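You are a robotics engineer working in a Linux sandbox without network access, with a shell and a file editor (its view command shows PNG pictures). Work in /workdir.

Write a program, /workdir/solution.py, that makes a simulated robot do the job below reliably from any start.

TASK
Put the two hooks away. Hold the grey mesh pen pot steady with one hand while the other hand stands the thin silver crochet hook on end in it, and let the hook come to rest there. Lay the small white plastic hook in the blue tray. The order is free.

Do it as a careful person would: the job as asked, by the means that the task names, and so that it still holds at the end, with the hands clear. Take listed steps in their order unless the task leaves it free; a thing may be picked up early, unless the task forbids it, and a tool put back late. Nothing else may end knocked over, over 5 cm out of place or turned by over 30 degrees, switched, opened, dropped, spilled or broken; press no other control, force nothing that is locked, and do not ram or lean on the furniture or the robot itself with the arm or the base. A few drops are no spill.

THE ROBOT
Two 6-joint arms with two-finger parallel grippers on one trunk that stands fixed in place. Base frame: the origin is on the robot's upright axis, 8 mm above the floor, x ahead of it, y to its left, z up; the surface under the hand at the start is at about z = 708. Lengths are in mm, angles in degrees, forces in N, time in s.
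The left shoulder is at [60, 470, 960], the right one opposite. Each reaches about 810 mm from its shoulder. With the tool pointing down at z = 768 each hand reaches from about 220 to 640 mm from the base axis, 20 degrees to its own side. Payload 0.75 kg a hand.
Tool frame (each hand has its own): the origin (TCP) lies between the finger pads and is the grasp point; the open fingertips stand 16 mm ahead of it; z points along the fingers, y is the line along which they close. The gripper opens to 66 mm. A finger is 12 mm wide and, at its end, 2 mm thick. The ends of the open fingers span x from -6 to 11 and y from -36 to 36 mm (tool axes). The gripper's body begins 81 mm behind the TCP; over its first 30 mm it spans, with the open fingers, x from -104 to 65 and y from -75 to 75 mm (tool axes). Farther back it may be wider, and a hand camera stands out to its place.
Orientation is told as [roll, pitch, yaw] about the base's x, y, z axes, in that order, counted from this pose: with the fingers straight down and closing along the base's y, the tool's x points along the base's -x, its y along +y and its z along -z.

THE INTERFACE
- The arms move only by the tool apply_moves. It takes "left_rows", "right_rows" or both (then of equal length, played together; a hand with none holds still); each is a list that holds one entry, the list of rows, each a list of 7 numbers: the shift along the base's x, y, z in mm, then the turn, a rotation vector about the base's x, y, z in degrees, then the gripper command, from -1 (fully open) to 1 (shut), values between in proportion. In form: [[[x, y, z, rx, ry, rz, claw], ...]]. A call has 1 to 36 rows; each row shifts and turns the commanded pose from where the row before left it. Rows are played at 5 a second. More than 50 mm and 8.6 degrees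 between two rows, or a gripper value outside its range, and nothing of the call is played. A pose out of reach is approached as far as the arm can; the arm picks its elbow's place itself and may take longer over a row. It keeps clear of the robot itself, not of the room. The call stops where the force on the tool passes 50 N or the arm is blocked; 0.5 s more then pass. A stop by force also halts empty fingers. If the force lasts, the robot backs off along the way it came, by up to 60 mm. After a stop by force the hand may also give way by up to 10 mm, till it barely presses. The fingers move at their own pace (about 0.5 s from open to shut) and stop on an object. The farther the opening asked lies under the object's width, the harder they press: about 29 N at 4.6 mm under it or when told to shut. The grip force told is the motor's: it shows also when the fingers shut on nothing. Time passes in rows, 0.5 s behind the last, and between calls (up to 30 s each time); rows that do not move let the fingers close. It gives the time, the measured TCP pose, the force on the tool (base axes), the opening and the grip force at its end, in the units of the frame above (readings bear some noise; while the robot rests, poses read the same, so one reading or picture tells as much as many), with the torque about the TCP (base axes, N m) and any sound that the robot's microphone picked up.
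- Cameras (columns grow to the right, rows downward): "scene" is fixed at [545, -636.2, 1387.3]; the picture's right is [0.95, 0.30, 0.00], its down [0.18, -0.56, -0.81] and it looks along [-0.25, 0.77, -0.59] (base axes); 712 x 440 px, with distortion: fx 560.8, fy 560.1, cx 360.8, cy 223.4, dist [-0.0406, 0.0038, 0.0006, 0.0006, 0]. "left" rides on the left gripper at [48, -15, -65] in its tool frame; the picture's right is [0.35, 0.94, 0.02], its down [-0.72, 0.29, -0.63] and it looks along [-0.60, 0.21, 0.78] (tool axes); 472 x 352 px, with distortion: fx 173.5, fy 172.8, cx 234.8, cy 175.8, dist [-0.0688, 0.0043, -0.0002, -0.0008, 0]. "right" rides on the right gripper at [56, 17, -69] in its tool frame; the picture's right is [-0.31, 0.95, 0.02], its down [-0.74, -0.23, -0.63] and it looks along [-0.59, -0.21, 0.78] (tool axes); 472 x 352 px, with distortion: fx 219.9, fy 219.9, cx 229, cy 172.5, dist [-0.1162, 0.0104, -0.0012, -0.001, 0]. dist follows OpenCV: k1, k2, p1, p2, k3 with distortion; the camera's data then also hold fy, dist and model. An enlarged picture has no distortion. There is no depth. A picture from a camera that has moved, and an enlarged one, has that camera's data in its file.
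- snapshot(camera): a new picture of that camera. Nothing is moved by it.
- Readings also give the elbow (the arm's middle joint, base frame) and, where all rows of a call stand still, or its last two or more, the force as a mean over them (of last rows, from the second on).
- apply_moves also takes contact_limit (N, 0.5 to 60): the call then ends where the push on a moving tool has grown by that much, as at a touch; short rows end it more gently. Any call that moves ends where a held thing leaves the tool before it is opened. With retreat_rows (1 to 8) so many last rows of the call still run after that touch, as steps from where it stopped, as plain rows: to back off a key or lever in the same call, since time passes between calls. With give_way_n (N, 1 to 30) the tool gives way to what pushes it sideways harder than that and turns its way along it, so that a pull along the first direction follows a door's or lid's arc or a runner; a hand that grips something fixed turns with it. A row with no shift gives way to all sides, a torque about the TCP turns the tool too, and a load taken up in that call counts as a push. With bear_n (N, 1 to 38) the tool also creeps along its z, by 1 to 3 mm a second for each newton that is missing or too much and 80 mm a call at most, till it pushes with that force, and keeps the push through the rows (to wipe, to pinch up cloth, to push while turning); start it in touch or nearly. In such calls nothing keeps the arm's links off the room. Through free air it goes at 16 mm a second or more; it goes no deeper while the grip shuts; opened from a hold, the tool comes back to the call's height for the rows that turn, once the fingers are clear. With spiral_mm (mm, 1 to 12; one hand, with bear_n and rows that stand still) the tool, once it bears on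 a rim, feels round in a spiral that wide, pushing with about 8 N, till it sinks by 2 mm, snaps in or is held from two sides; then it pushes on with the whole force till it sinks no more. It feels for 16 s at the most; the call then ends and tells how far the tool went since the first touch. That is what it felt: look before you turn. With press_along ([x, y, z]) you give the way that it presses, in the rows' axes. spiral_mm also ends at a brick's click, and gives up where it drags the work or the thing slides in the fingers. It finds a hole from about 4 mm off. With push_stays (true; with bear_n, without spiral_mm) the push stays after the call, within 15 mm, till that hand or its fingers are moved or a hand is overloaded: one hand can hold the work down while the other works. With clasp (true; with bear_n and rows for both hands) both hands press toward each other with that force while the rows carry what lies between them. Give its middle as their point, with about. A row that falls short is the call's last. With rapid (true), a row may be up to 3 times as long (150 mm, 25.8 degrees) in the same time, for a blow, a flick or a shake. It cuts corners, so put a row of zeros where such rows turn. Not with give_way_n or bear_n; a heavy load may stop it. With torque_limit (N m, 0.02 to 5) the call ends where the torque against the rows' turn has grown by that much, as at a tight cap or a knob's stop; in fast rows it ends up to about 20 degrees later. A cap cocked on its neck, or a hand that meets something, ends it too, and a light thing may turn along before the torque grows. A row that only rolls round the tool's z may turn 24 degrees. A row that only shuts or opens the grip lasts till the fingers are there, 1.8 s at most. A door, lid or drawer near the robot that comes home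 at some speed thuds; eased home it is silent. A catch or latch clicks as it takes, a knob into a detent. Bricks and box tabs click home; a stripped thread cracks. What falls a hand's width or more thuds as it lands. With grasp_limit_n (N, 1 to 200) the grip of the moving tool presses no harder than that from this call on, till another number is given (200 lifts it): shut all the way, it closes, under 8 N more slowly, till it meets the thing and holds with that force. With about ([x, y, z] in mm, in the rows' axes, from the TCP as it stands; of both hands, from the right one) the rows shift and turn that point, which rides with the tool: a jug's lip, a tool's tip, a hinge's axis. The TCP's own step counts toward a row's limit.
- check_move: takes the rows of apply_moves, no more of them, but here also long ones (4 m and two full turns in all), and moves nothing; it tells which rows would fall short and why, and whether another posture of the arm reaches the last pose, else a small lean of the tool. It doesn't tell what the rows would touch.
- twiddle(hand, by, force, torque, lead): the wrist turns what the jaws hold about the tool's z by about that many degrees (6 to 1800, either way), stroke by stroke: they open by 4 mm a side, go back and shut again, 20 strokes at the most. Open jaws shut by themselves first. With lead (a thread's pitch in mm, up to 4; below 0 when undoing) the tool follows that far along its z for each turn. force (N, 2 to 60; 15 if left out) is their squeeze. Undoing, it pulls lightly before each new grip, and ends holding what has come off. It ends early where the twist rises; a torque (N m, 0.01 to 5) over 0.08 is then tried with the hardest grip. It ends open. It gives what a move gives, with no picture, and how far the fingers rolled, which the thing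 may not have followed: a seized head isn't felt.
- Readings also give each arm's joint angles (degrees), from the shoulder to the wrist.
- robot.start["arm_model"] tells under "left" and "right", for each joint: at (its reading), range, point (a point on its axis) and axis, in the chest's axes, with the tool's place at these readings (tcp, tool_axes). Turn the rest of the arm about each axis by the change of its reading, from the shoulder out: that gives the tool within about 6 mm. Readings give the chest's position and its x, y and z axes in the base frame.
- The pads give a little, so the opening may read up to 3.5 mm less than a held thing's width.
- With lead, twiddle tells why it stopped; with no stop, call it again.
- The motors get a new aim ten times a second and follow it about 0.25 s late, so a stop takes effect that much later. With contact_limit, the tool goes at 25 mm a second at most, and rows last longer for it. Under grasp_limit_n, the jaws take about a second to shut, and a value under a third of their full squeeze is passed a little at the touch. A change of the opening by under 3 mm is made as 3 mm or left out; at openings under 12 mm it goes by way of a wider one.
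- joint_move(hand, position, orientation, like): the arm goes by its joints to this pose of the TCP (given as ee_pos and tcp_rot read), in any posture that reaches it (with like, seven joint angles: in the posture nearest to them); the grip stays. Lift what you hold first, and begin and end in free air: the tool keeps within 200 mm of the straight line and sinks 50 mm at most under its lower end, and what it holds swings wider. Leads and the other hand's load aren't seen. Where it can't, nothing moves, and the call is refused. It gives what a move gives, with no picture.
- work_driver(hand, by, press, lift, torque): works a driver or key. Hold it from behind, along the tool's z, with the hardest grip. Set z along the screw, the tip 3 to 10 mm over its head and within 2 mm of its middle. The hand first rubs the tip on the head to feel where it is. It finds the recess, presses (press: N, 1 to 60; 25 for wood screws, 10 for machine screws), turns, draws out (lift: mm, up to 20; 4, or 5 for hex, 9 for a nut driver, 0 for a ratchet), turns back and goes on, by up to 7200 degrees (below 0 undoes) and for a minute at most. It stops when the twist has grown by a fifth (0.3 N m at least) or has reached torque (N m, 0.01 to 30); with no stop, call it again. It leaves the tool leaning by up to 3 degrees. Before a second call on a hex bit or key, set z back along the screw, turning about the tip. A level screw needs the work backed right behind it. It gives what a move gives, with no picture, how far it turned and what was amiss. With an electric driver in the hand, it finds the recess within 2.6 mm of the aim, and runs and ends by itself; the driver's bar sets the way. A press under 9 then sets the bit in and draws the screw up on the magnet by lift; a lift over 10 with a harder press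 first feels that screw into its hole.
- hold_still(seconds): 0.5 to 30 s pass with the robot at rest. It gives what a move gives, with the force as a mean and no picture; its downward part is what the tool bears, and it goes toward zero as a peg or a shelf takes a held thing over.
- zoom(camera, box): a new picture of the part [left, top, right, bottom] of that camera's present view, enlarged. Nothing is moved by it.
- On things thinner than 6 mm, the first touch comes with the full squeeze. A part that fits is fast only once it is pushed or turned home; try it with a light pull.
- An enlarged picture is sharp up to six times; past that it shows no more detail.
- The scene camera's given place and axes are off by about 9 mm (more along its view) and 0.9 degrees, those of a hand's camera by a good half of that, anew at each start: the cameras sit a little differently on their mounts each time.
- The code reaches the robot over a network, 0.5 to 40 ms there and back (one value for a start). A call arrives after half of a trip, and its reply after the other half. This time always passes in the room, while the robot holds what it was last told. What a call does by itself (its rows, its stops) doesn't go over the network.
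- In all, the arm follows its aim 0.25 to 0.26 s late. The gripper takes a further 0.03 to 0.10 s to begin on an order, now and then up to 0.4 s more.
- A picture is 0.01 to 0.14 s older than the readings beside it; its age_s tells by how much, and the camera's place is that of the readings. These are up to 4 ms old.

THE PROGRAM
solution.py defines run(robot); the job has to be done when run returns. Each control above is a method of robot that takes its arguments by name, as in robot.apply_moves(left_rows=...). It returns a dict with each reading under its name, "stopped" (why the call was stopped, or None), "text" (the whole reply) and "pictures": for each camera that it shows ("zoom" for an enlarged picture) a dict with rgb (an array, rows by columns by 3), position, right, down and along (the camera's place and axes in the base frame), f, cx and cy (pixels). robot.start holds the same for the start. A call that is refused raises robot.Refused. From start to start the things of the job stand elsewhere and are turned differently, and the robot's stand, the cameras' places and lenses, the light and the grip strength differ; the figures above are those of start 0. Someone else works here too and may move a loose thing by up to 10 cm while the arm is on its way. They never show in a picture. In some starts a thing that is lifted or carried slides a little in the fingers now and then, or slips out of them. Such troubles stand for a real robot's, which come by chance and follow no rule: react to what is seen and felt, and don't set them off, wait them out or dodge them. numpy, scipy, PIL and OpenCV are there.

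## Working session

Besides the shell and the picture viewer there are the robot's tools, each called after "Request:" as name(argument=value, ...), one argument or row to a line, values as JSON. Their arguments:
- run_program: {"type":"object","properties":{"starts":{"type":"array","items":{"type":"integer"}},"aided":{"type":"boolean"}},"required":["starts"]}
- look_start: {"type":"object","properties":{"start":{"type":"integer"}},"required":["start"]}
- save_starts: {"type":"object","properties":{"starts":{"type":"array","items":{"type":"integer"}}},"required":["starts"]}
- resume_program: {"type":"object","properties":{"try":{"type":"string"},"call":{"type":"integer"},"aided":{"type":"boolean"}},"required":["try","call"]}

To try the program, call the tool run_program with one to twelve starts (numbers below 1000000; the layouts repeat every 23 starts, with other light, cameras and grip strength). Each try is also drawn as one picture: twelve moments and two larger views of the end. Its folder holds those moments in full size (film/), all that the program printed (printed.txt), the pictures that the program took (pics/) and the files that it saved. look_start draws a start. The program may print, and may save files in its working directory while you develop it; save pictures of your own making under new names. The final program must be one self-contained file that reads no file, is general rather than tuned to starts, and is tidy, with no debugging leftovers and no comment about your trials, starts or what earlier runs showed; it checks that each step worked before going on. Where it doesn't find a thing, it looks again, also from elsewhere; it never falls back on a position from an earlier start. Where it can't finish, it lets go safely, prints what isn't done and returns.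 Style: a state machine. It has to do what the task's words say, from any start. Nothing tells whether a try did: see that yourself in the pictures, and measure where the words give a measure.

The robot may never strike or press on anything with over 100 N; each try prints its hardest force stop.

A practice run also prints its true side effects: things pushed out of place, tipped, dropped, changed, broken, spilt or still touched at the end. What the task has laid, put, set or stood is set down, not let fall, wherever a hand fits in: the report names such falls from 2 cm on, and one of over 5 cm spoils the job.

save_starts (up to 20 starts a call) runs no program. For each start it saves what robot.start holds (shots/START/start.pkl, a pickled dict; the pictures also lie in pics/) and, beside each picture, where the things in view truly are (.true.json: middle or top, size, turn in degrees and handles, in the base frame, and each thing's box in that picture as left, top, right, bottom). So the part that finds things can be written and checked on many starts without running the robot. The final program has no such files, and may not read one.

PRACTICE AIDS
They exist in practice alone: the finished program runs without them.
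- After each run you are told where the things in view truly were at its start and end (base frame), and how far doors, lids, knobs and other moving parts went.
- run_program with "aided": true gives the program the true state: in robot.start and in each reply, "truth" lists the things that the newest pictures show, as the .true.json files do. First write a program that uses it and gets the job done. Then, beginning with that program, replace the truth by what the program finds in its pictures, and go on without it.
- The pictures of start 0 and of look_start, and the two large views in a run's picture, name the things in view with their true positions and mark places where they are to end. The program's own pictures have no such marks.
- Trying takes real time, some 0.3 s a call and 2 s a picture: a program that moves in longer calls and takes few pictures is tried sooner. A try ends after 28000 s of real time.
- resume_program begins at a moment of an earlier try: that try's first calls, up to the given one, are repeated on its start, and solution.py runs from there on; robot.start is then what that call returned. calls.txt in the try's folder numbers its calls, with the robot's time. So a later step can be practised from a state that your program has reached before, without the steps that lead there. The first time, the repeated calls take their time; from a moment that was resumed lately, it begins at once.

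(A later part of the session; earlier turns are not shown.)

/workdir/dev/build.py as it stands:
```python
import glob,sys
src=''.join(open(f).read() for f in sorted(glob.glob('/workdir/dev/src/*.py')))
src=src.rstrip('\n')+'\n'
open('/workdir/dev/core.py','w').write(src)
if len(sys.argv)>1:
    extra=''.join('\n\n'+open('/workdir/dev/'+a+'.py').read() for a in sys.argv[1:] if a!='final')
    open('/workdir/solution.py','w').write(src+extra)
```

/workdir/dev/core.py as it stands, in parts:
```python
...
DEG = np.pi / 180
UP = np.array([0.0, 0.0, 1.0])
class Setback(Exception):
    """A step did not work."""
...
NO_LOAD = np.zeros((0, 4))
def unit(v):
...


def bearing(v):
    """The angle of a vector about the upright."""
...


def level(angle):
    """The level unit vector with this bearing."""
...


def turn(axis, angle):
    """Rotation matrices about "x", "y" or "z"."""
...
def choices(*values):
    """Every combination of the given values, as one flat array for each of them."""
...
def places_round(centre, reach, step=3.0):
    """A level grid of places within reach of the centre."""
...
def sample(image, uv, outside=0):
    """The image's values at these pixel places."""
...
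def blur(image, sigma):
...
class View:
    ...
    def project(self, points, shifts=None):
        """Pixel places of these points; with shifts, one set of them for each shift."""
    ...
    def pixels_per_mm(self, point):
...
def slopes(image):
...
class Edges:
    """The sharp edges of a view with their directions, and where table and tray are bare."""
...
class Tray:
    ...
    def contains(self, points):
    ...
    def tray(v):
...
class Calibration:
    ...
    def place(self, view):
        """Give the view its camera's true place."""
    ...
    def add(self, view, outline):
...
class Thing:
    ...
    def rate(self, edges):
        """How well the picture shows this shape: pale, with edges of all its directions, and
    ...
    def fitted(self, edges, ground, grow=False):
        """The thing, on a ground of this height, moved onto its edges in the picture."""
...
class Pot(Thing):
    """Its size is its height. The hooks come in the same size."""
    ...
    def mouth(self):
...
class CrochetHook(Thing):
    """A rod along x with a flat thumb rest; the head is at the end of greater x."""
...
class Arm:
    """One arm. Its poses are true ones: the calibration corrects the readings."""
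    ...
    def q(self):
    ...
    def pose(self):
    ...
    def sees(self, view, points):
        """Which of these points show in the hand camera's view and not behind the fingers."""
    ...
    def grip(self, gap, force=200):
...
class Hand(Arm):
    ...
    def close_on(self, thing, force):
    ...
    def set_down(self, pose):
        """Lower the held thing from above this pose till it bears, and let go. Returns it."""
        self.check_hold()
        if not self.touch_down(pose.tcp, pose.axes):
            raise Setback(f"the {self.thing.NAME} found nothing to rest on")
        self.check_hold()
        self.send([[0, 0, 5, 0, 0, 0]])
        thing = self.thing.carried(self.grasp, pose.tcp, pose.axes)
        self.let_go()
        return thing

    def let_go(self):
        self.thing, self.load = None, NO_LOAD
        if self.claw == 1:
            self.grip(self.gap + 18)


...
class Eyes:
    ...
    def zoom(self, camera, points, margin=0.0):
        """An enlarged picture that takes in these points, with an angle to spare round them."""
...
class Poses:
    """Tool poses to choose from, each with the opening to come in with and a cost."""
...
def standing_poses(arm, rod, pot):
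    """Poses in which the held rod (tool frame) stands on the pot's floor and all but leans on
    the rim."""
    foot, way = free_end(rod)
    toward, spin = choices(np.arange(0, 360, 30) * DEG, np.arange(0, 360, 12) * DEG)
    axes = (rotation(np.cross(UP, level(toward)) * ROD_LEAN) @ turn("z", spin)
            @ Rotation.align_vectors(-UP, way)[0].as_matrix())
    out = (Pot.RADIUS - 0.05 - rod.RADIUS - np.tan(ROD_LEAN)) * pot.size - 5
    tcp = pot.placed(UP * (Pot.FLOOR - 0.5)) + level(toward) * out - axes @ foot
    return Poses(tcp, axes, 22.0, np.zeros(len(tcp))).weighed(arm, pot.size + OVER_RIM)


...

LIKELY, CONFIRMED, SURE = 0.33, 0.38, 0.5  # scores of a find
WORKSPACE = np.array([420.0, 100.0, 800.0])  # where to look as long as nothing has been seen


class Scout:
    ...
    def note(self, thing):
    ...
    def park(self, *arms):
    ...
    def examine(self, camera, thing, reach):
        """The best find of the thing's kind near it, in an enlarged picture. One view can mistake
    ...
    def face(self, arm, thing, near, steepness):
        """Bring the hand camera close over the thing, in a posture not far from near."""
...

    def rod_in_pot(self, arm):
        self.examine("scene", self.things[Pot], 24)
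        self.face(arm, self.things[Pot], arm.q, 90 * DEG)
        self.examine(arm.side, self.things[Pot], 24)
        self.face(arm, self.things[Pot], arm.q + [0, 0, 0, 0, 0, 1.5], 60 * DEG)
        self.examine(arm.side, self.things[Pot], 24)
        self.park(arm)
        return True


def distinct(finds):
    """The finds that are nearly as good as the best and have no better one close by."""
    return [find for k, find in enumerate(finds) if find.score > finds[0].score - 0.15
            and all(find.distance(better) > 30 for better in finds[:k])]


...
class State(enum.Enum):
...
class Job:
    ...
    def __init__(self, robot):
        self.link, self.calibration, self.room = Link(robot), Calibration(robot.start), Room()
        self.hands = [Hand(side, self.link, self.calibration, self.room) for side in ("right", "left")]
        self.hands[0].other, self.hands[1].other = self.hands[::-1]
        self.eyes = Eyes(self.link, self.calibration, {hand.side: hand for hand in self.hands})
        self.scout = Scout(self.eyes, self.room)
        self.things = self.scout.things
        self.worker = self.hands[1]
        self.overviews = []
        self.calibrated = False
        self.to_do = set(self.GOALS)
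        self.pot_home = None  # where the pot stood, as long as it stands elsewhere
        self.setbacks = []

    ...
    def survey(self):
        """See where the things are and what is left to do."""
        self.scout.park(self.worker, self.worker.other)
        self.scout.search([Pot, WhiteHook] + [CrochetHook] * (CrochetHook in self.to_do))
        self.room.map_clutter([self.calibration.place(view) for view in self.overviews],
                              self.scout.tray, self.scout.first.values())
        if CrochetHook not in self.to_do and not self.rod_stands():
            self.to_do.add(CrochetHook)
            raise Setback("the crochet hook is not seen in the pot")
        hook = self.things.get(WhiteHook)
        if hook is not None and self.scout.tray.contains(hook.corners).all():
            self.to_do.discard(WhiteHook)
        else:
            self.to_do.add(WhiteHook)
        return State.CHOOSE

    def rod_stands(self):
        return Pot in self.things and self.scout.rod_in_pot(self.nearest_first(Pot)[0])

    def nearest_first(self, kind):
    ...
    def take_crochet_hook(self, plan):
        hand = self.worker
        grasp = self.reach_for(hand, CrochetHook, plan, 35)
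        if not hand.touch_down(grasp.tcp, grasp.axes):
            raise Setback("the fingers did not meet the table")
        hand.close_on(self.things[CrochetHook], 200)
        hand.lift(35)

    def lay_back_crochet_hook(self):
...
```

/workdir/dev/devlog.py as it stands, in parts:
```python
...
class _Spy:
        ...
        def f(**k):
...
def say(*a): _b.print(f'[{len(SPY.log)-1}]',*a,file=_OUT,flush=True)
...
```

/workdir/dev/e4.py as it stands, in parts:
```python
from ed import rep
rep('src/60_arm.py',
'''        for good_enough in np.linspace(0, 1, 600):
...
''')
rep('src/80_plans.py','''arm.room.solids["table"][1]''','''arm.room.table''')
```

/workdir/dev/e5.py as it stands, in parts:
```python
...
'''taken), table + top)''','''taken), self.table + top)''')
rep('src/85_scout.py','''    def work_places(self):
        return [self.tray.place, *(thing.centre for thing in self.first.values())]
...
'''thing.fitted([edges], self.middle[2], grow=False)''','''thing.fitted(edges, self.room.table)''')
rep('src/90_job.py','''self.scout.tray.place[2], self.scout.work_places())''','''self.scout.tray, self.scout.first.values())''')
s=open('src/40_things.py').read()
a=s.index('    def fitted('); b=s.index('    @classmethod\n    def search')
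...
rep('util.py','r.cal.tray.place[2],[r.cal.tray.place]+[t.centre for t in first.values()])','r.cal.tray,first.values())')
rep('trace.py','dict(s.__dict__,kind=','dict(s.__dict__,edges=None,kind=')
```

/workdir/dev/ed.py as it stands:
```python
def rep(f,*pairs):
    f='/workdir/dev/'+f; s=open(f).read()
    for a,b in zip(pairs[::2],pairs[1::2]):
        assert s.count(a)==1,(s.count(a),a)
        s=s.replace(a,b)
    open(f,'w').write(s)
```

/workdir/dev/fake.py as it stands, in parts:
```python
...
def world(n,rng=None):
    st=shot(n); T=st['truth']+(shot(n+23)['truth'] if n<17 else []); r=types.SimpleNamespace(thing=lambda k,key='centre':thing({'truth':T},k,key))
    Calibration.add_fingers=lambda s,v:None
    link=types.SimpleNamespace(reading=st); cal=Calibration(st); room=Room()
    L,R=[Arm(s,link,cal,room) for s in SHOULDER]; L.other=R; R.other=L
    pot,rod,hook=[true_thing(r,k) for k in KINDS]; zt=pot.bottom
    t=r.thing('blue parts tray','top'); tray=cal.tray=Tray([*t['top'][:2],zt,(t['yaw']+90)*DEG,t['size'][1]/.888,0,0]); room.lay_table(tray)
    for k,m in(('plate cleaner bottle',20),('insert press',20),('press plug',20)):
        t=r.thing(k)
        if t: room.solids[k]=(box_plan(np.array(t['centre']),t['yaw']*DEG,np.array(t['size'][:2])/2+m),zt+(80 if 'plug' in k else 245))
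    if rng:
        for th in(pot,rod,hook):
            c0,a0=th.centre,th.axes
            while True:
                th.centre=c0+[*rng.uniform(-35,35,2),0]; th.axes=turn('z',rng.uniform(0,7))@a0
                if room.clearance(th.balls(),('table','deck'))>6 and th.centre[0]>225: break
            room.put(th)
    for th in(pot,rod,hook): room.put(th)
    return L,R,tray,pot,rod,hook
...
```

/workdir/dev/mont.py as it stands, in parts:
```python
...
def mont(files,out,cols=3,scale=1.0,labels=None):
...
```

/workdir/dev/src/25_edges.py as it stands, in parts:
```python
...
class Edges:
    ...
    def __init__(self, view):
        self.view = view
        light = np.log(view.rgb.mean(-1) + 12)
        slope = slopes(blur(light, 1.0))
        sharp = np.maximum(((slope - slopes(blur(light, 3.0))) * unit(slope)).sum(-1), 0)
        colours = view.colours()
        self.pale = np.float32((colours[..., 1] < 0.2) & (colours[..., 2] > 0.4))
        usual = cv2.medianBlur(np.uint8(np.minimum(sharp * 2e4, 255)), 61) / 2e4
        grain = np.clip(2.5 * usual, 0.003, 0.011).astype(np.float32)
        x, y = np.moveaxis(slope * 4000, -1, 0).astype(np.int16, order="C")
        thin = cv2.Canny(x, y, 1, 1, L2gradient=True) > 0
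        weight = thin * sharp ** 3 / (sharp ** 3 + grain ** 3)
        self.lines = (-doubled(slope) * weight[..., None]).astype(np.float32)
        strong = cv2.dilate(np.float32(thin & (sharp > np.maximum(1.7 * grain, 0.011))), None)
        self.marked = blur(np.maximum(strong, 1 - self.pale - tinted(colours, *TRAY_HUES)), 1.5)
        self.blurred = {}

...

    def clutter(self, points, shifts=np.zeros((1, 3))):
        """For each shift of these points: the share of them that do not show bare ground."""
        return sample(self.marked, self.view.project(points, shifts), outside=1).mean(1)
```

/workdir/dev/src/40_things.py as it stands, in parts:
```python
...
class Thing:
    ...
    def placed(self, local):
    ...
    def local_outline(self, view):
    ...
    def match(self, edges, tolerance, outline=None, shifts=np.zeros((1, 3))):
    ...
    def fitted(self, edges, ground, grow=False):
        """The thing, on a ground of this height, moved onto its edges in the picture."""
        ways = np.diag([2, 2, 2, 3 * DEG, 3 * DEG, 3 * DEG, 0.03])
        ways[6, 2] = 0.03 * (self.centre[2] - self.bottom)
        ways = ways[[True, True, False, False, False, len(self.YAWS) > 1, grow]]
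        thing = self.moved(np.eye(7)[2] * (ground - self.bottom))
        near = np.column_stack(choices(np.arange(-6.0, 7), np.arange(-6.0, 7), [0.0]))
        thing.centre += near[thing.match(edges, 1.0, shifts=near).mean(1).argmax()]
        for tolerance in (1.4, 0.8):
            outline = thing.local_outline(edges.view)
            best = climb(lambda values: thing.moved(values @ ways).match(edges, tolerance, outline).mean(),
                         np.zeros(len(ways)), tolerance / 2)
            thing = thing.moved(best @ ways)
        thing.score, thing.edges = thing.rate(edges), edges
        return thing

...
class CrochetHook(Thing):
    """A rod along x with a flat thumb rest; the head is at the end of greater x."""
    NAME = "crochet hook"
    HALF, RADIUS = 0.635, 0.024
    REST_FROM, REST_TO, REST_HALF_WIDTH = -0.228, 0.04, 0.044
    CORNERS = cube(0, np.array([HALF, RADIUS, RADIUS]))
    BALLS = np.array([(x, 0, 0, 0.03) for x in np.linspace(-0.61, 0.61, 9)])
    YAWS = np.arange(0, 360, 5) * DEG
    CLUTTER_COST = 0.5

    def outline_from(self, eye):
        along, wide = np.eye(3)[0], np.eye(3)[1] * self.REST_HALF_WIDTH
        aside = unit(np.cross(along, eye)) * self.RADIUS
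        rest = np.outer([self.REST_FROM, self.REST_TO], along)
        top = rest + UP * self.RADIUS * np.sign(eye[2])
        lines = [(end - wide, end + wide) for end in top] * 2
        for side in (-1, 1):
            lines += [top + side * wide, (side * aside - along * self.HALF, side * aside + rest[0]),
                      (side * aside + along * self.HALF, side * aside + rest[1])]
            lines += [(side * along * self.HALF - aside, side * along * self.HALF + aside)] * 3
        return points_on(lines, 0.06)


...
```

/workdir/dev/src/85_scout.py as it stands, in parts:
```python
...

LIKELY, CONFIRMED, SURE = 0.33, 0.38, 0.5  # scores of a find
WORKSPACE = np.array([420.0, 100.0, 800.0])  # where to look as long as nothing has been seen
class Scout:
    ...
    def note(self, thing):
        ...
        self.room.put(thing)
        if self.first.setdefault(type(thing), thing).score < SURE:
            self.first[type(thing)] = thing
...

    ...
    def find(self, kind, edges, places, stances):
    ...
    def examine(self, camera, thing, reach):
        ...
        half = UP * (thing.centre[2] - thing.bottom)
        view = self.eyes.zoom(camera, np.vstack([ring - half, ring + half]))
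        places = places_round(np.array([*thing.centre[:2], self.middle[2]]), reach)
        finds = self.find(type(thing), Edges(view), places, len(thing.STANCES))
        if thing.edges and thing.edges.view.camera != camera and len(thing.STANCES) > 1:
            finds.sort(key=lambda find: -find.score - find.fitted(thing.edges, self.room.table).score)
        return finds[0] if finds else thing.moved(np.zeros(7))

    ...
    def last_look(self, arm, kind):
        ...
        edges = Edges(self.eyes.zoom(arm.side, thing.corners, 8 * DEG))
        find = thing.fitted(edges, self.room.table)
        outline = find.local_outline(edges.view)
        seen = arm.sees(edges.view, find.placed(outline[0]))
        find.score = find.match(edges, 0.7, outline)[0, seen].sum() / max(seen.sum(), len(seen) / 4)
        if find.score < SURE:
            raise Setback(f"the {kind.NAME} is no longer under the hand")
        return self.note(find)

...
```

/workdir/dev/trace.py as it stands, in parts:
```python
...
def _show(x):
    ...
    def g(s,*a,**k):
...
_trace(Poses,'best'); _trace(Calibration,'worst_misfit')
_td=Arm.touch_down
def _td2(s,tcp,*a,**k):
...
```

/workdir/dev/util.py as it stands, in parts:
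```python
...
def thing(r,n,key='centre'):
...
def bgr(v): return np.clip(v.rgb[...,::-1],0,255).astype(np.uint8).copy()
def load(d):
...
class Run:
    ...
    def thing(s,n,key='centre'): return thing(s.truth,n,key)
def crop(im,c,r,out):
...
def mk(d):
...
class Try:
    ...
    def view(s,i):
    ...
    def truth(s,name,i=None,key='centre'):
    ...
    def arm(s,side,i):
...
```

View /workdir/tmp/a.png

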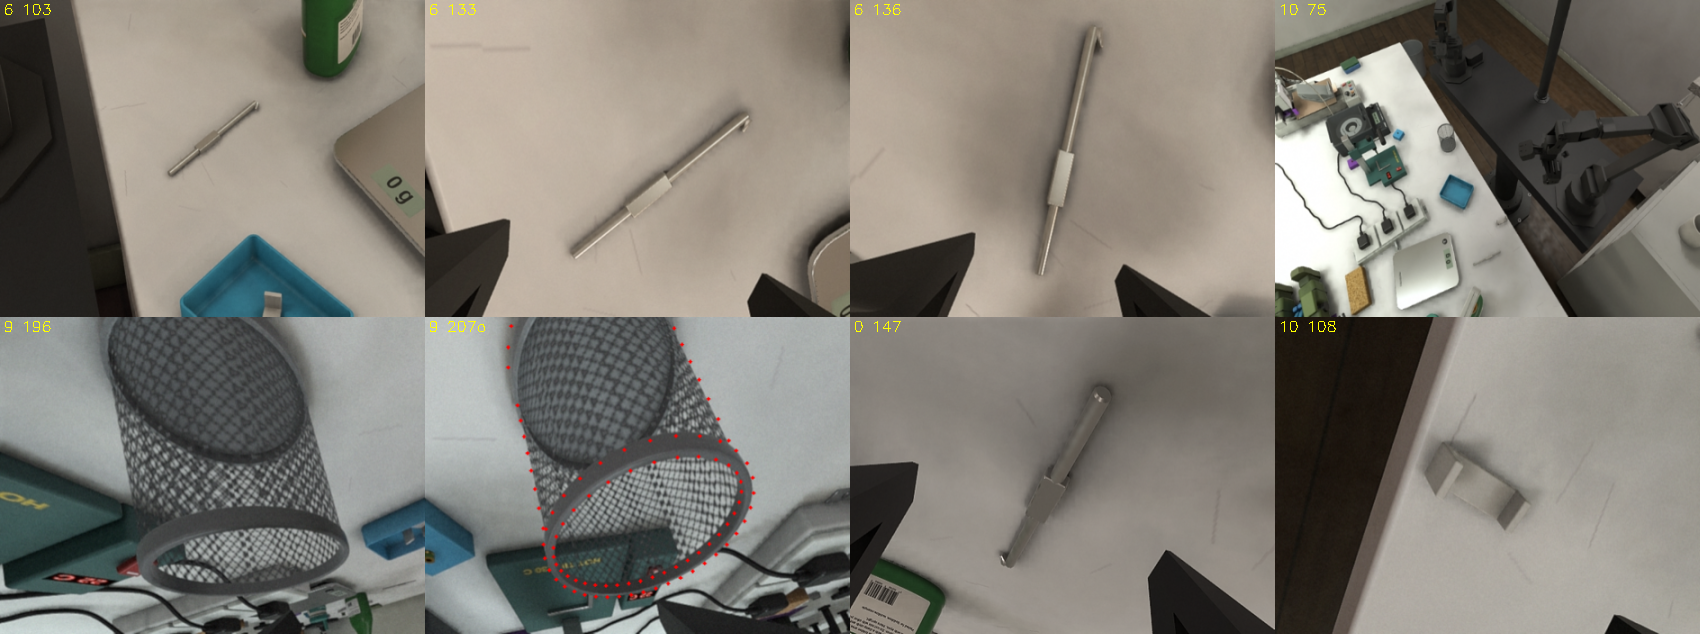

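```bash
cd /workdir/dev && cat > t20.py <<'E'
from util import *
ims=[]
for name in sys.argv[1:]:
    r=Try(name); z=r.cal.tray.place[2]; out=[]
    t=r.truth('crochet hook',60); H=r.truth('pen pot')['size']; w=r.truth('white printed hook',60)['size']
    for i,tg,k in r.notes:
        res=k.get('result')
        if tg in('confirm','last_look') and res['kind']=='CrochetHook':
            e=Edges(r.view(i)); th=mk(res)
            F=[max((CrochetHook(th.centre,turn('z',f)@th.axes,th.size*g).fitted(e,z,True) for g in(0.95,1,1.05)),key=lambda f:f.score) for f in(0,np.pi)]
            out.append(f'{tg[:4]} {th.rate(e):.2f}->{F[0].score:.2f} x{F[0].size/th.size:.3f} flip {F[1].score:.2f} x{F[1].size/th.size:.3f}')
    print(name,H,t['size'],w,f'{np.hypot(*t["size"][:2])/H[2]:.3f}',' | '.join(out[:2]))
E
export OMP_NUM_THREADS=1; python3 t20.py 014_start{8,6,7} 012_start3 & python3 t20.py 014_start{9,10} 013_start{0,2,5}; wait
```

```text
014_start8 [71.0, 71.0, 86.0] [57.0, 97.0, 5.0] [40.0, 14.0, 26.0] 1.308 conf 0.53->0.60 x0.982 flip 0.58 x0.983 | last 0.41->0.43 x0.992 flip 0.42 x0.905
014_start6 [84.0, 84.0, 103.0] [68.0, 116.0, 5.0] [47.0, 17.0, 32.0] 1.305 conf 0.46->0.59 x0.977 flip 0.63 x0.978 | last 0.30->0.47 x0.978 flip 0.58 x0.976
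014_start7 [80.0, 80.0, 98.0] [64.0, 109.0, 5.0] [45.0, 16.0, 30.0] 1.290 conf 0.58->0.63 x0.989 flip 0.48 x0.974 | last 0.27->0.32 x0.935 flip 0.29 x0.934
012_start3 [90.0, 90.0, 110.0] [72.0, 123.0, 6.0] [51.0, 18.0, 34.0] 1.296 conf 0.48->0.59 x0.984 flip 0.53 x0.986 | last 0.31->0.33 x1.022 flip 0.24 x0.918
014_start9 [78.0, 78.0, 95.0] [63.0, 106.0, 5.0] [44.0, 16.0, 29.0] 1.298 conf 0.56->0.65 x0.987 flip 0.47 x0.990 | conf 0.58->0.62 x0.990 flip 0.49 x1.037
014_start10 [78.0, 78.0, 95.0] [63.0, 107.0, 5.0] [44.0, 16.0, 29.0] 1.307 conf 0.58->0.59 x1.004 flip 0.39 x0.997 | last 0.61->0.59 x0.972 flip 0.56 x0.994
013_start0 [82.0, 82.0, 100.0] [66.0, 112.0, 5.0] [46.0, 16.0, 31.0] 1.300 conf 0.60->0.72 x0.971 flip 0.60 x0.972 | last 0.67->0.68 x0.979 flip 0.64 x0.985
013_start2 [87.0, 87.0, 106.0] [70.0, 119.0, 6.0] [49.0, 17.0, 32.0] 1.302 conf 0.58->0.60 x0.989 flip 0.56 x1.010 | last 0.28->0.29 x0.985 flip 0.29 x0.949
013_start5 [77.0, 77.0, 94.0] [62.0, 105.0, 5.0] [43.0, 15.0, 29.0] 1.297 conf 0.69->0.70 x0.986 flip 0.53 x1.055 | last 0.46->0.57 x1.022 flip 0.46 x1.017
```

```bash
cd /workdir/dev && python3 - <<'E'
from ed import rep
rep('src/40_things.py','HALF, RADIUS = 0.635, 0.024','HALF, RADIUS = 0.626, 0.024','-0.228, 0.04, 0.044','-0.225, 0.04, 0.044',
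'''np.column_stack(choices(np.arange(-6.0, 7), np.arange(-6.0, 7), [0.0]))''','''places_round(np.zeros(3), 11, 1.0)''')
rep('src/85_scout.py','''            finds.sort(key=lambda find: -find.score - find.fitted(''','''            finds.append(thing.fitted(edges, self.room.table))
            finds.sort(key=lambda find: -find.score - find.fitted(''',
'''        view = self.eyes.zoom(camera, np.vstack([ring - half, ring + half]))
''','''        edges = Edges(self.eyes.zoom(camera, np.vstack([ring - half, ring + half])))
''','''type(thing), Edges(view), places''','''type(thing), edges, places''')
E
python3 build.py; cat > t20.py <<'E'
from util import *
for name in sys.argv[1:]:
    r=Try(name); z=r.cal.tray.place[2]
    for i,tg,k in r.notes:
        res=k.get('result')
        if tg=='confirm' and res['kind']=='Pot':
            J=[j for j in range(i+1,min(i+8,len(r.log))) if r.log[j][0]=='zoom' and r.log[j][1]['camera']!='scene']
            if not J: continue
            j=J[0]; e=Edges(r.view(j)); th=mk(res); arm=r.arm(e.view.camera,j); out=[]; T=np.array(r.truth('pen pot',j)['centre'])
            for dz in(-6,-3,0,3,6):
                f=th.fitted(e,z+dz); o=f.local_outline(e.view); seen=arm.sees(e.view,f.placed(o[0])); f.score=f.match(e,0.7,o)[0,seen].mean(); out.append(f)
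            b=max(out,key=lambda f:f.score); c=[n for n,t,k in r.notes if t=='close_on' and n>j][0]
            print(name,j,' '.join(f'{f.score:.2f}' for f in out),'conf',(th.centre-T)[:2],'z0',(out[2].centre-T)[:2],'best',b.centre-T,'pulled',np.array(r.truth('pen pot',c)['centre'])[:2]-T[:2])
E
export OMP_NUM_THREADS=1; python3 t20.py 014_start{8,6,7} 012_start3 & python3 t20.py 014_start{9,10} 013_start{0,2,5}; wait
```

```text
014_start8 127 0.74 0.79 0.76 0.72 0.63 conf [0.8 2.3] z0 [1.1 2.8] best [ 1.2  3.5 -1.6] pulled [ 0. -1.]
014_start8 182 0.75 0.78 0.77 0.72 0.63 conf [-1.   3.7] z0 [0.6 3.5] best [ 0.6  3.6 -1.6] pulled [2. 0.]
014_start6 123 0.59 0.60 0.59 0.56 0.61 conf [ 1.1 -4.6] z0 [ 0.8 -3.8] best [ 1.5 -3.9  7.4] pulled [ 1. -3.]
014_start7 129 0.58 0.64 0.63 0.58 0.55 conf [2.2 0.6] z0 [2.2 1.3] best [ 2.2  2.  -1.7] pulled [ 0. -2.]
012_start3 103 0.59 0.66 0.65 0.58 0.63 conf [-2.4 -2.3] z0 [ 0.2 -2.6] best [-0.7 -2.  -1.6] pulled [ 4. -2.]
014_start9 107 0.59 0.62 0.68 0.70 0.65 conf [-0.6 -2.6] z0 [ 0.1 -2. ] best [ 0.2 -2.1  4.4] pulled [ 1. -2.]
014_start9 142 0.59 0.65 0.82 0.75 0.72 conf [-2.1 -0.7] z0 [ 0.6 -2.3] best [ 0.6 -2.3  1.2] pulled [ 3. -3.]
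014_start9 196 0.39 0.63 0.43 0.55 0.46 conf [-0.9 -3. ] z0 [4.9 2.9] best [-1.3 -1.2 -1.6] pulled [-1. -4.]
014_start9 207 0.54 0.65 0.53 0.54 0.49 conf [-3.2 -0.1] z0 [-4.4 -2.6] best [-2.2 -1.8 -1.7] pulled [-1. -4.]
014_start10 144 0.60 0.65 0.67 0.70 0.67 conf [-0.2  5.8] z0 [0. 6.] best [0.3 5.8 4.6] pulled [0. 2.]
013_start0 135 0.67 0.64 0.63 0.61 0.59 conf [-3.6  1.7] z0 [-2.   0.4] best [-2.5 -0.4 -4.7] pulled [ 0. -2.]
013_start2 103 0.59 0.66 0.70 0.64 0.58 conf [-6.7 -0.4] z0 [-6.4 -1.2] best [-6.4 -1.2  1.1] pulled [-3.  0.]
013_start5 101 0.54 0.51 0.71 0.69 0.64 conf [2.3 0. ] z0 [2.1 1.1] best [2.1 1.1 0. ] pulled [-1. -4.]
```

```bash
cd /workdir/dev && python3 - <<'E'
from ed import rep
rep('src/85_scout.py','''        find = thing.fitted(edges, self.room.table)
        outline = find.local_outline(edges.view)
        seen = arm.sees(edges.view, find.placed(outline[0]))
        find.score = find.match(edges, 0.7, outline)[0, seen].sum() / max(seen.sum(), len(seen) / 4)
        if find.score < SURE:
''','''        finds = [thing.fitted(edges, self.room.table + by) for by in ((-3, 0, 3) if kind is Pot else [0])]
        for find in finds:
            outline = find.local_outline(edges.view)
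            seen = arm.sees(edges.view, find.placed(outline[0]))
            find.score = find.match(edges, 0.7, outline)[0, seen].sum() / max(seen.sum(), len(seen) / 4)
        find = max(finds, key=lambda find: find.score)
        if find.score < CONFIRMED:
''','0.33, 0.38, 0.5','0.33, 0.41, 0.5')
E
python3 build.py; cat > t21.py <<'E'
from util import *
data=[];ims=[];labs=[]
for name in sorted(os.path.basename(d) for d in glob.glob('../runs/01[3-9]*')+glob.glob('../runs/012_start[34]')+['../runs/012_start17']):
    try: r=Try(name)
    except Exception: continue
    done=[i for i,t,k in r.notes if t=='release_pot']; neg=0
    for i,t,k in r.notes:
        res=k.get('result')
        if t=='examine' and res['kind']=='Pot' and res['score']>0.4:
            pos=bool(done) and i>done[0]; v=r.view(i)
            if not pos and v.camera=='scene':
                neg+=1
                if neg>2: continue
            data.append((name,i,pos,v,res))
            if pos and name>'013': pot=mk(res); ims.append(crop(bgr(v),v.project(pot.placed(UP*0.25)),0.85*pot.size*v.pixels_per_mm(pot.mouth),230)); labs.append(f'{r.n} {i}')
pickle.dump(data,open('../tmp/pots.pkl','wb')); print(len(data),sum(d[2] for d in data))
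mont(ims[-24:],'../tmp/a.png',6,1,labs[-24:])
E
python3 t21.py
```

```text
78 38
```

View /workdir/tmp/a.png

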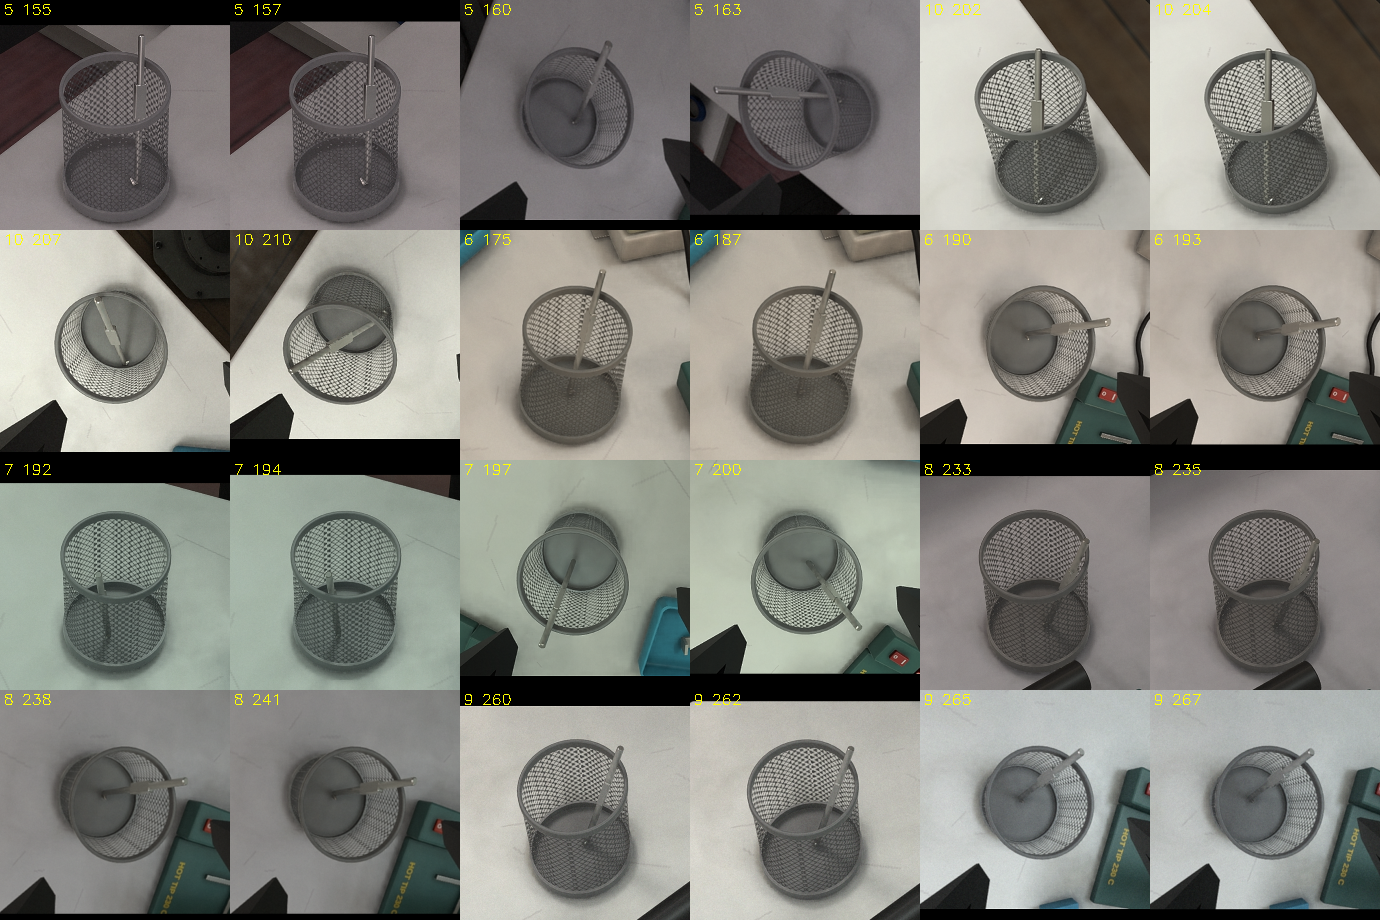

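```bash
cd /workdir/dev && cat > t22.py <<'E'
from util import *
data=pickle.load(open('../tmp/pots.pkl','rb'))
def leaning(pot,edges):
    view=edges.view; size=pot.size; cls=CrochetHook
    feet=places_round(pot.placed(UP*(Pot.FLOOR-0.5)),0.37*size,7)
    k,toward=choices(range(len(feet)),np.arange(0,360,2)*DEG)
    ways=unit(pot.mouth+level(toward)*0.35*size-feet[k]); feet=feet[k]
    points=feet[:,None]+ways[:,None]*np.linspace(0.4,1.22,24)[:,None]*size
    rays=view.position-points
    passing=points+rays*(pot.mouth[2]-points[...,2:])/rays[...,2:]
    seen=(np.linalg.norm(passing-pot.mouth,axis=-1)<0.36*size)|(points[...,2]>pot.mouth[2])
    across=np.cross(unit(rays),ways[:,None]); w=seen*np.linalg.norm(across,axis=-1); across=unit(across)*cls.RADIUS*size
    D=np.repeat(ways,24,0)
    m=[edges.match((points+s*across).reshape(-1,3),D,0.7).reshape(w.shape) for s in(-1,1)]
    light=np.log(blur(view.rgb.mean(-1),0.7)+12); g=slopes(light); T=blur(np.stack([g[...,0]**2,2*g[...,0]*g[...,1],g[...,1]**2],-1),max(0.6*view.pixels_per_mm(pot.mouth),.5))
    d=unit(view.project(points+ways[:,None])-view.project(points)); dd=np.stack([d[...,0]**2,d[...,0]*d[...,1],d[...,1]**2],-1)
    rough=lambda s:np.sqrt(np.maximum((sample(T,view.project(points+s*across))*dd).sum(-1),0))
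    a,b=rough(0),np.minimum(rough(-2.5),rough(2.5)); gap=(b-a)/(b+a+0.02)
    f=lambda x:((x*w).sum(1)/(w.sum(1)+2)).max()
    return f(np.minimum(*m)),f((m[0]+m[1])/2),f(gap),f((m[0]+m[1])/4+gap)
R=[]
for name,i,pos,v,res in data: R.append((pos,v.camera=='scene',*leaning(mk(res),Edges(v))))
R=np.array(R); np.set_printoptions(precision=2)
for c in(0,1):
  for k in range(2,6):
    print('scene' if c else 'hand',k,'neg',np.sort(R[(R[:,0]==0)&(R[:,1]==c),k])[-4:],'pos',np.sort(R[(R[:,0]==1)&(R[:,1]==c),k])[:12])
E
time python3 t22.py
```

```text
hand 2 neg [0.41 0.42 0.44 0.47] pos [0.15 0.21 0.23 0.24 0.25 0.32 0.33 0.35 0.35 0.36 0.38 0.38]
hand 3 neg [0.5  0.51 0.53 0.55] pos [0.36 0.36 0.39 0.43 0.43 0.44 0.46 0.47 0.47 0.47 0.48 0.49]
hand 4 neg [0.11 0.12 0.13 0.16] pos [0.1  0.15 0.19 0.2  0.25 0.26 0.27 0.27 0.28 0.29 0.3  0.31]
hand 5 neg [0.2  0.2  0.21 0.22] pos [0.17 0.19 0.25 0.27 0.32 0.33 0.35 0.37 0.41 0.44 0.45 0.48]
scene 2 neg [0.44 0.44 0.45 0.47] pos [0.35 0.35 0.36 0.36 0.38 0.38 0.39 0.4  0.41 0.42 0.42 0.43]
scene 3 neg [0.51 0.52 0.52 0.53] pos [0.43 0.44 0.47 0.47 0.48 0.48 0.48 0.49 0.5  0.5  0.51 0.51]
scene 4 neg [0.14 0.16 0.17 0.17] pos [0.22 0.22 0.23 0.24 0.28 0.32 0.33 0.44 0.44 0.44 0.44 0.45]
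scene 5 neg [0.28 0.28 0.28 0.29] pos [0.36 0.36 0.37 0.38 0.44 0.49 0.5  0.54 0.55 0.59 0.64 0.65]
real	0m23.067s
user	0m34.199s
sys	0m2.648s
```

```bash
cd /workdir/dev && cat > e6.py <<'E'
from ed import rep
rep('src/25_edges.py','''        light = np.log(view.rgb.mean(-1) + 12)
        slope = slopes(blur(light, 1.0))
''','''        light = np.log(view.rgb.mean(-1) + 12)
        slope = self.slope = slopes(blur(light, 1.0))
''','''    def clutter(self, points''','''    def roughness(self, points, directions):
        """How much the brightness varies round these points, along these directions."""
        view = self.view
        sigma = 0.6 * view.pixels_per_mm(points.reshape(-1, 3).mean(0))
        squares = blur(self.slope[..., [0, 0, 1, 1]] * self.slope[..., [0, 1, 0, 1]], sigma)
        uv = view.project(points)
        way = unit(view.project(points + directions) - uv)
        return np.abs((sample(squares, uv) * way[..., [0, 0, 1, 1]] * way[..., [0, 1, 0, 1]]).sum(-1)) ** 0.5

    def clutter(self, points''')
s=open('src/40_things.py').read()
s=s.rstrip('\n')+'''


def find_in_pot(sightings):
    """The crochet hook, leaning in the pot, that best hides the mesh in these finds of the pot."""
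    feet = places_round(UP * (Pot.FLOOR - 0.5) * 100, 36, 6) / 100
    k, toward = choices(range(len(feet)), np.arange(0, 360, 2) * DEG)
    ways = unit(UP / 2 + level(toward) * (Pot.BORE - CrochetHook.RADIUS) - feet[k])[:, None]
    scores = np.zeros(len(k))
    for pot in sightings:
        points = pot.placed(feet[k, None] + ways * np.linspace(0.45, 1.15, 24)[:, None])
        rays = unit(pot.edges.view.position - points)
        passing = points + rays * (pot.mouth - points)[..., 2:] / rays[..., 2:]
        across = np.cross(rays, ways)
        weights = (np.linalg.norm(across, axis=-1)
                   * (np.linalg.norm(passing - pot.mouth, axis=-1) < Pot.RADIUS * pot.size))
        on, *beside = [pot.edges.roughness(points + unit(across) * aside * pot.size, ways)
                       for aside in (0, -0.06, 0.06)]
        smoother = (np.minimum(*beside) - on) / (np.minimum(*beside) + on + 0.015)
        scores += (smoother * weights).sum(1) / (weights.sum(1) + 2) / len(sightings)
    foot, way, pot = feet[k[scores.argmax()]], ways[scores.argmax(), 0], sightings[-1]
    rod = CrochetHook(pot.placed(foot + way * CrochetHook.HALF),
                      turn("z", bearing(way)) @ turn("y", -np.arcsin(way[2])), pot.size)
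    rod.score = scores.max()
    return rod


'''
open('src/40_things.py','w').write(s)
E
python3 e6.py; python3 build.py; cat > t22.py <<'E'
from util import *
data=pickle.load(open('../tmp/pots.pkl','rb')); np.set_printoptions(precision=2)
def pot(d): p=mk(d[4]); p.edges=Edges(d[3]); return p
for pos in(False,True):
  A=[];B=[];C=[]
  for name in sorted({d[0] for d in data}):
    S=[pot(d) for d in data if d[0]==name and d[2]==pos and d[3].camera=='scene'][:1]
    if S: C.append(find_in_pot(S).score)
    for d in data:
        if d[0]==name and d[2]==pos and d[3].camera!='scene' and S: h=pot(d); A.append(find_in_pot([S[0],h]).score); B.append(find_in_pot([h]).score)
  print(pos,'joint',np.sort(A),'\nhand',np.sort(B),'\nscene',np.sort(C))
E
python3 t22.py
```

```text
False joint [0.03 0.04 0.04 0.04 0.05 0.05 0.06 0.06 0.06 0.06 0.06 0.06 0.06 0.07 0.08 0.12] 
hand [0.03 0.06 0.08 0.08 0.1  0.11 0.12 0.14 0.15 0.16 0.16 0.16 0.17 0.18 0.21 0.22] 
scene [0.07 0.09 0.11 0.12 0.12 0.15 0.15 0.16 0.18 0.19 0.19 0.2 ]
True joint [0.12 0.15 0.16 0.16 0.16 0.24 0.25 0.26 0.27 0.27 0.28 0.3  0.35 0.36 0.41 0.43 0.45 0.46 0.48] 
hand [0.15 0.19 0.2  0.22 0.32 0.33 0.35 0.36 0.38 0.4  0.4  0.42 0.42 0.45 0.47 0.48 0.49 0.49 0.49] 
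scene [0.18 0.27 0.28 0.3  0.4  0.42 0.47 0.54 0.54 0.55 0.61]
```

```bash
cd /workdir/dev && cat > t22.py <<'E'
from util import *
data=pickle.load(open('../tmp/pots.pkl','rb')); np.set_printoptions(precision=2)
feet = places_round(UP * (Pot.FLOOR - 0.5) * 100, 36, 6) / 100
k, toward = choices(range(len(feet)), np.arange(0, 360, 2) * DEG)
ways = unit(UP / 2 + level(toward) * (Pot.BORE - CrochetHook.RADIUS) - feet[k])[:, None]
def sc(d):
    pot=mk(d[4]); pot.edges=Edges(d[3])
    points = pot.placed(feet[k, None] + ways * np.linspace(0.45, 1.15, 24)[:, None])
    rays = unit(pot.edges.view.position - points)
    passing = points + rays * (pot.mouth - points)[..., 2:] / rays[..., 2:]
    across = np.cross(rays, ways)
    w = (np.linalg.norm(across, axis=-1) * (np.linalg.norm(passing - pot.mouth, axis=-1) < (Pot.RADIUS+0.01) * pot.size))
    a,l,r = [pot.edges.roughness(points + unit(across) * aside * pot.size, ways) for aside in (0, -0.06, 0.06)]
    S=lambda x:(x*w).sum(1); b=np.minimum(l,r); B=np.minimum(S(l),S(r))
    return np.array([S((b-a)/(b+a+.015))/(w.sum(1)+4), S(b-a)/(S(b+a)+0.1), S(b-a)/(S(b+a)+0.25),(B-S(a))/(B+S(a)+0.15),S(b-a)/(S(b+a)+6*np.percentile(a[w>0],75))])
D=[(d[0],d[2],d[3].camera=='scene',sc(d)) for d in data]
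wide=lambda s:ndimage.maximum_filter1d(s.reshape(len(s),-1,180),5,mode='wrap').reshape(len(s),-1)
for v in range(5):
    o=''
    for nm,f in(('hand',lambda h,s:h[v].max()),('scene',lambda h,s:s[v].max()),('mean',lambda h,s:(s[v].max()+h[v].max())/2),('joint',lambda h,s:(wide(s)[v]+wide(h)[v]).max()/2)):
        V=[np.unique([f(h[3],[s for s in D if s[:3]==(h[0],pos,True)][0][3]) for h in D if h[1]==pos and not h[2]]) for pos in(False,True)]
        o+=f'{nm} {V[0][-2:]}<{V[1][:4]} '
    print(v,o)
E
python3 t22.py
```

```text
0 hand [0.17 0.18]<[0.11 0.17 0.18 0.19] scene [0.16 0.17]<[0.1  0.22 0.23 0.25] mean [0.16 0.16]<[0.18 0.21 0.24 0.24] joint [0.11 0.11]<[0.12 0.15 0.16 0.17] 
1 hand [0.24 0.25]<[0.24 0.24 0.27 0.28] scene [0.28 0.33]<[0.29 0.42 0.42 0.46] mean [0.25 0.29]<[0.37 0.37 0.37 0.39] joint [0.16 0.21]<[0.15 0.26 0.27 0.3 ] 
2 hand [0.19 0.2 ]<[0.16 0.17 0.22 0.24] scene [0.21 0.24]<[0.19 0.31 0.33 0.34] mean [0.21 0.21]<[0.26 0.29 0.29 0.32] joint [0.15 0.17]<[0.11 0.21 0.22 0.22] 
3 hand [0.23 0.24]<[0.26 0.27 0.3  0.33] scene [0.27 0.32]<[0.29 0.4  0.46 0.49] mean [0.24 0.27]<[0.36 0.38 0.4  0.44] joint [0.18 0.24]<[0.27 0.34 0.34 0.35] 
4 hand [0.19 0.19]<[0.14 0.15 0.17 0.22] scene [0.19 0.19]<[0.19 0.22 0.26 0.26] mean [0.18 0.19]<[0.22 0.24 0.24 0.25] joint [0.14 0.14]<[0.08 0.17 0.19 0.21] 
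```

```bash
cd /workdir/dev && cat > e7.py <<'E'
from ed import rep
s=open('src/40_things.py').read()
s=s[:s.index('def find_in_pot')]+'''def find_in_pot(pot):
    """The crochet hook, leaning in the pot, that best hides the mesh in the pot's picture."""
    feet = places_round(pot.placed(UP * (Pot.FLOOR - 0.5)), 0.36 * pot.size, 6)
    k, toward = choices(range(len(feet)), np.arange(0, 360, 2) * DEG)
    ways = unit(pot.placed(UP / 2 + level(toward) * (Pot.BORE - CrochetHook.RADIUS)) - feet[k])
    points = feet[k] + ways * np.linspace(0.45, 1.15, 24)[:, None, None] * pot.size
    rays = unit(pot.edges.view.position - points)
    passing = points + rays * (pot.mouth - points)[..., 2:] / rays[..., 2:]
    seen = np.linalg.norm(passing - pot.mouth, axis=-1) < Pot.RADIUS * pot.size + 1
    across = np.cross(rays, ways)
    on, *beside = [(pot.edges.roughness(points + unit(across) * aside * pot.size, ways)
                    * np.linalg.norm(across, axis=-1) * seen).sum(0) for aside in (0, -0.06, 0.06)]
    scores = (np.minimum(*beside) - on) / (np.minimum(*beside) + on + 0.15)
    foot, way = feet[k[scores.argmax()]], ways[scores.argmax()]
    rod = CrochetHook(foot + way * CrochetHook.HALF * pot.size,
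                      turn("z", bearing(way)) @ turn("y", -np.arcsin(way[2])), pot.size)
    rod.score = scores.max()
    return rod


'''
open('src/40_things.py','w').write(s)
s=open('src/85_scout.py').read()
a=s.index('    def rod_in_pot'); b=s.index('\n\ndef distinct')
s=s[:a]+'''    def rod_in_pot(self, arm):
        """Whether the crochet hook shows in the pot, in its last picture and in one from above."""
        pot = self.things[Pot]
        self.face(arm, pot, arm.q, 90 * DEG)
        rods = [find_in_pot(seen) for seen in (pot, self.examine(arm.side, pot, 15))
                if seen.score > LIKELY]
        self.park(arm)
        if np.mean([rod.score for rod in rods]) < IN_POT:
            return False
        self.note(max(rods, key=lambda rod: rod.score))
        return True
'''+s[b:]
s=s.replace('''# scores of a find
''','''# scores of a find
IN_POT = 0.31  # a score that no part of an empty pot reaches
''')
open('src/85_scout.py','w').write(s)
rep('src/90_job.py','''        if CrochetHook not in self.to_do and not self.rod_stands():
            self.to_do.add(CrochetHook)
            raise Setback("the crochet hook is not seen in the pot")
        hook = self.things.get(WhiteHook)
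        if hook is not None and self.scout.tray.contains(hook.corners).all():
            self.to_do.discard(WhiteHook)
        else:
            self.to_do.add(WhiteHook)
        return State.CHOOSE

    def rod_stands(self):
        return Pot in self.things and self.scout.rod_in_pot(self.nearest_first(Pot)[0])
''','''        stood = CrochetHook not in self.to_do
        done = {WhiteHook: self.white_hook_lies(), CrochetHook: self.crochet_hook_stands()}
        self.to_do = {kind for kind in done if not done[kind]}
        if stood and not done[CrochetHook]:
            raise Setback("the crochet hook is not seen in the pot")
        return State.CHOOSE

    def white_hook_lies(self):
        hook = self.things.get(WhiteHook)
        return hook is not None and self.scout.tray.contains(hook.corners).all()

    def crochet_hook_stands(self):
        rod = self.things.get(CrochetHook)
        elsewhere = CrochetHook in self.to_do and rod is not None and rod.score >= SURE
        if elsewhere or not self.rod_lifted or Pot not in self.things:
            return False
        return self.scout.rod_in_pot(self.nearest_first(Pot)[0])
''','''        self.pot_home = None  # where''','''        self.rod_lifted = False
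        self.pot_home = None  # where''','''        hand.close_on(self.things[CrochetHook], 200)
''','''        hand.close_on(self.things[CrochetHook], 200)
        self.rod_lifted = True
''')
rep('src/60_arm.py','''        self.let_go()
        return thing

    def let_go(self):
        self.thing, self.load = None, NO_LOAD
        if self.claw == 1:
            self.grip(self.gap + 18)
''','''        self.let_go(pose.gap)
        return thing

    def let_go(self, gap=0.0):
        self.thing, self.load = None, NO_LOAD
        if self.claw == 1:
            self.grip(max(self.gap + 18, gap))
''')
rep('src/80_plans.py','Poses(tcp, axes, 22.0, np.zeros','Poses(tcp, axes, 34.0, np.zeros')
rep('trace.py','''_td=Arm.touch_down''','''_fip=find_in_pot
def find_in_pot(p):
    r=_fip(p); say('in_pot',p.edges.view.camera,_show(r)); return r
_td=Arm.touch_down''')
E
python3 e7.py; python3 build.py; python3 lint.py core.py; sed -i 's/L,R=\[Arm/room.bare=lambda xy:xy[...,0]*0+60\n    L,R=[Arm/' fake.py; export OMP_NUM_THREADS=1; (python3 fake.py 0 > ../tmp/f0 & python3 fake.py 1 > ../tmp/f1; wait); cat ../tmp/f0 ../tmp/f1 | sed -E 's/ W .*\|H ([0-9.]+) .*/ \1/' | tr '\n' ';'; python3 build.py devlog trace
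```

```text
undefined set()
unused ['__getitem__', '__lt__']
unused attrs []
unknown self attrs set()
long [293, 503, 603, 1263, 1421, 1631, 1779, 1902] lines 1944
0 14.6;2 1.9;4 7.5;6 1.8;8 2.4;10 2.7;12 2.4;14 2.7;16 4.0;18 13.6;20 2.5;22 W 1.2 gap24 no pose was found hold 0s;1 4.8;3 1.5;5 1.5;7 1.7;9 9.8;11 6.7;13 2.4;15 4.3;17 2.2;19 6.2;21 2.0;
```

```bash
cd /workdir/dev && python3 - <<'E'
from ed import rep
rep('src/85_scout.py','thing).score < SURE:','thing).score < min(thing.score, SURE):')
E
python3 build.py; python3 build.py devlog trace; cat > q.sh <<'E'
#!/bin/bash
# q.sh batch : setbacks, in-pot scores and times
for d in /workdir/runs/$1_start*; do echo "$(basename $d) $(grep ' in_pot' $d/out.txt | grep -o 'sc0\.[0-9]*' | tr '\n' ' ') $(tail -1 $d/out.txt)"; grep '!!' $d/out.txt | grep -v -E "!! (reach_for|close_on|last_look|confirm|best|rod_in_pot|search)" | cut -c1-170 | head -${2:-8}; done
E
chmod +x q.sh
```

```text
(no output)
```

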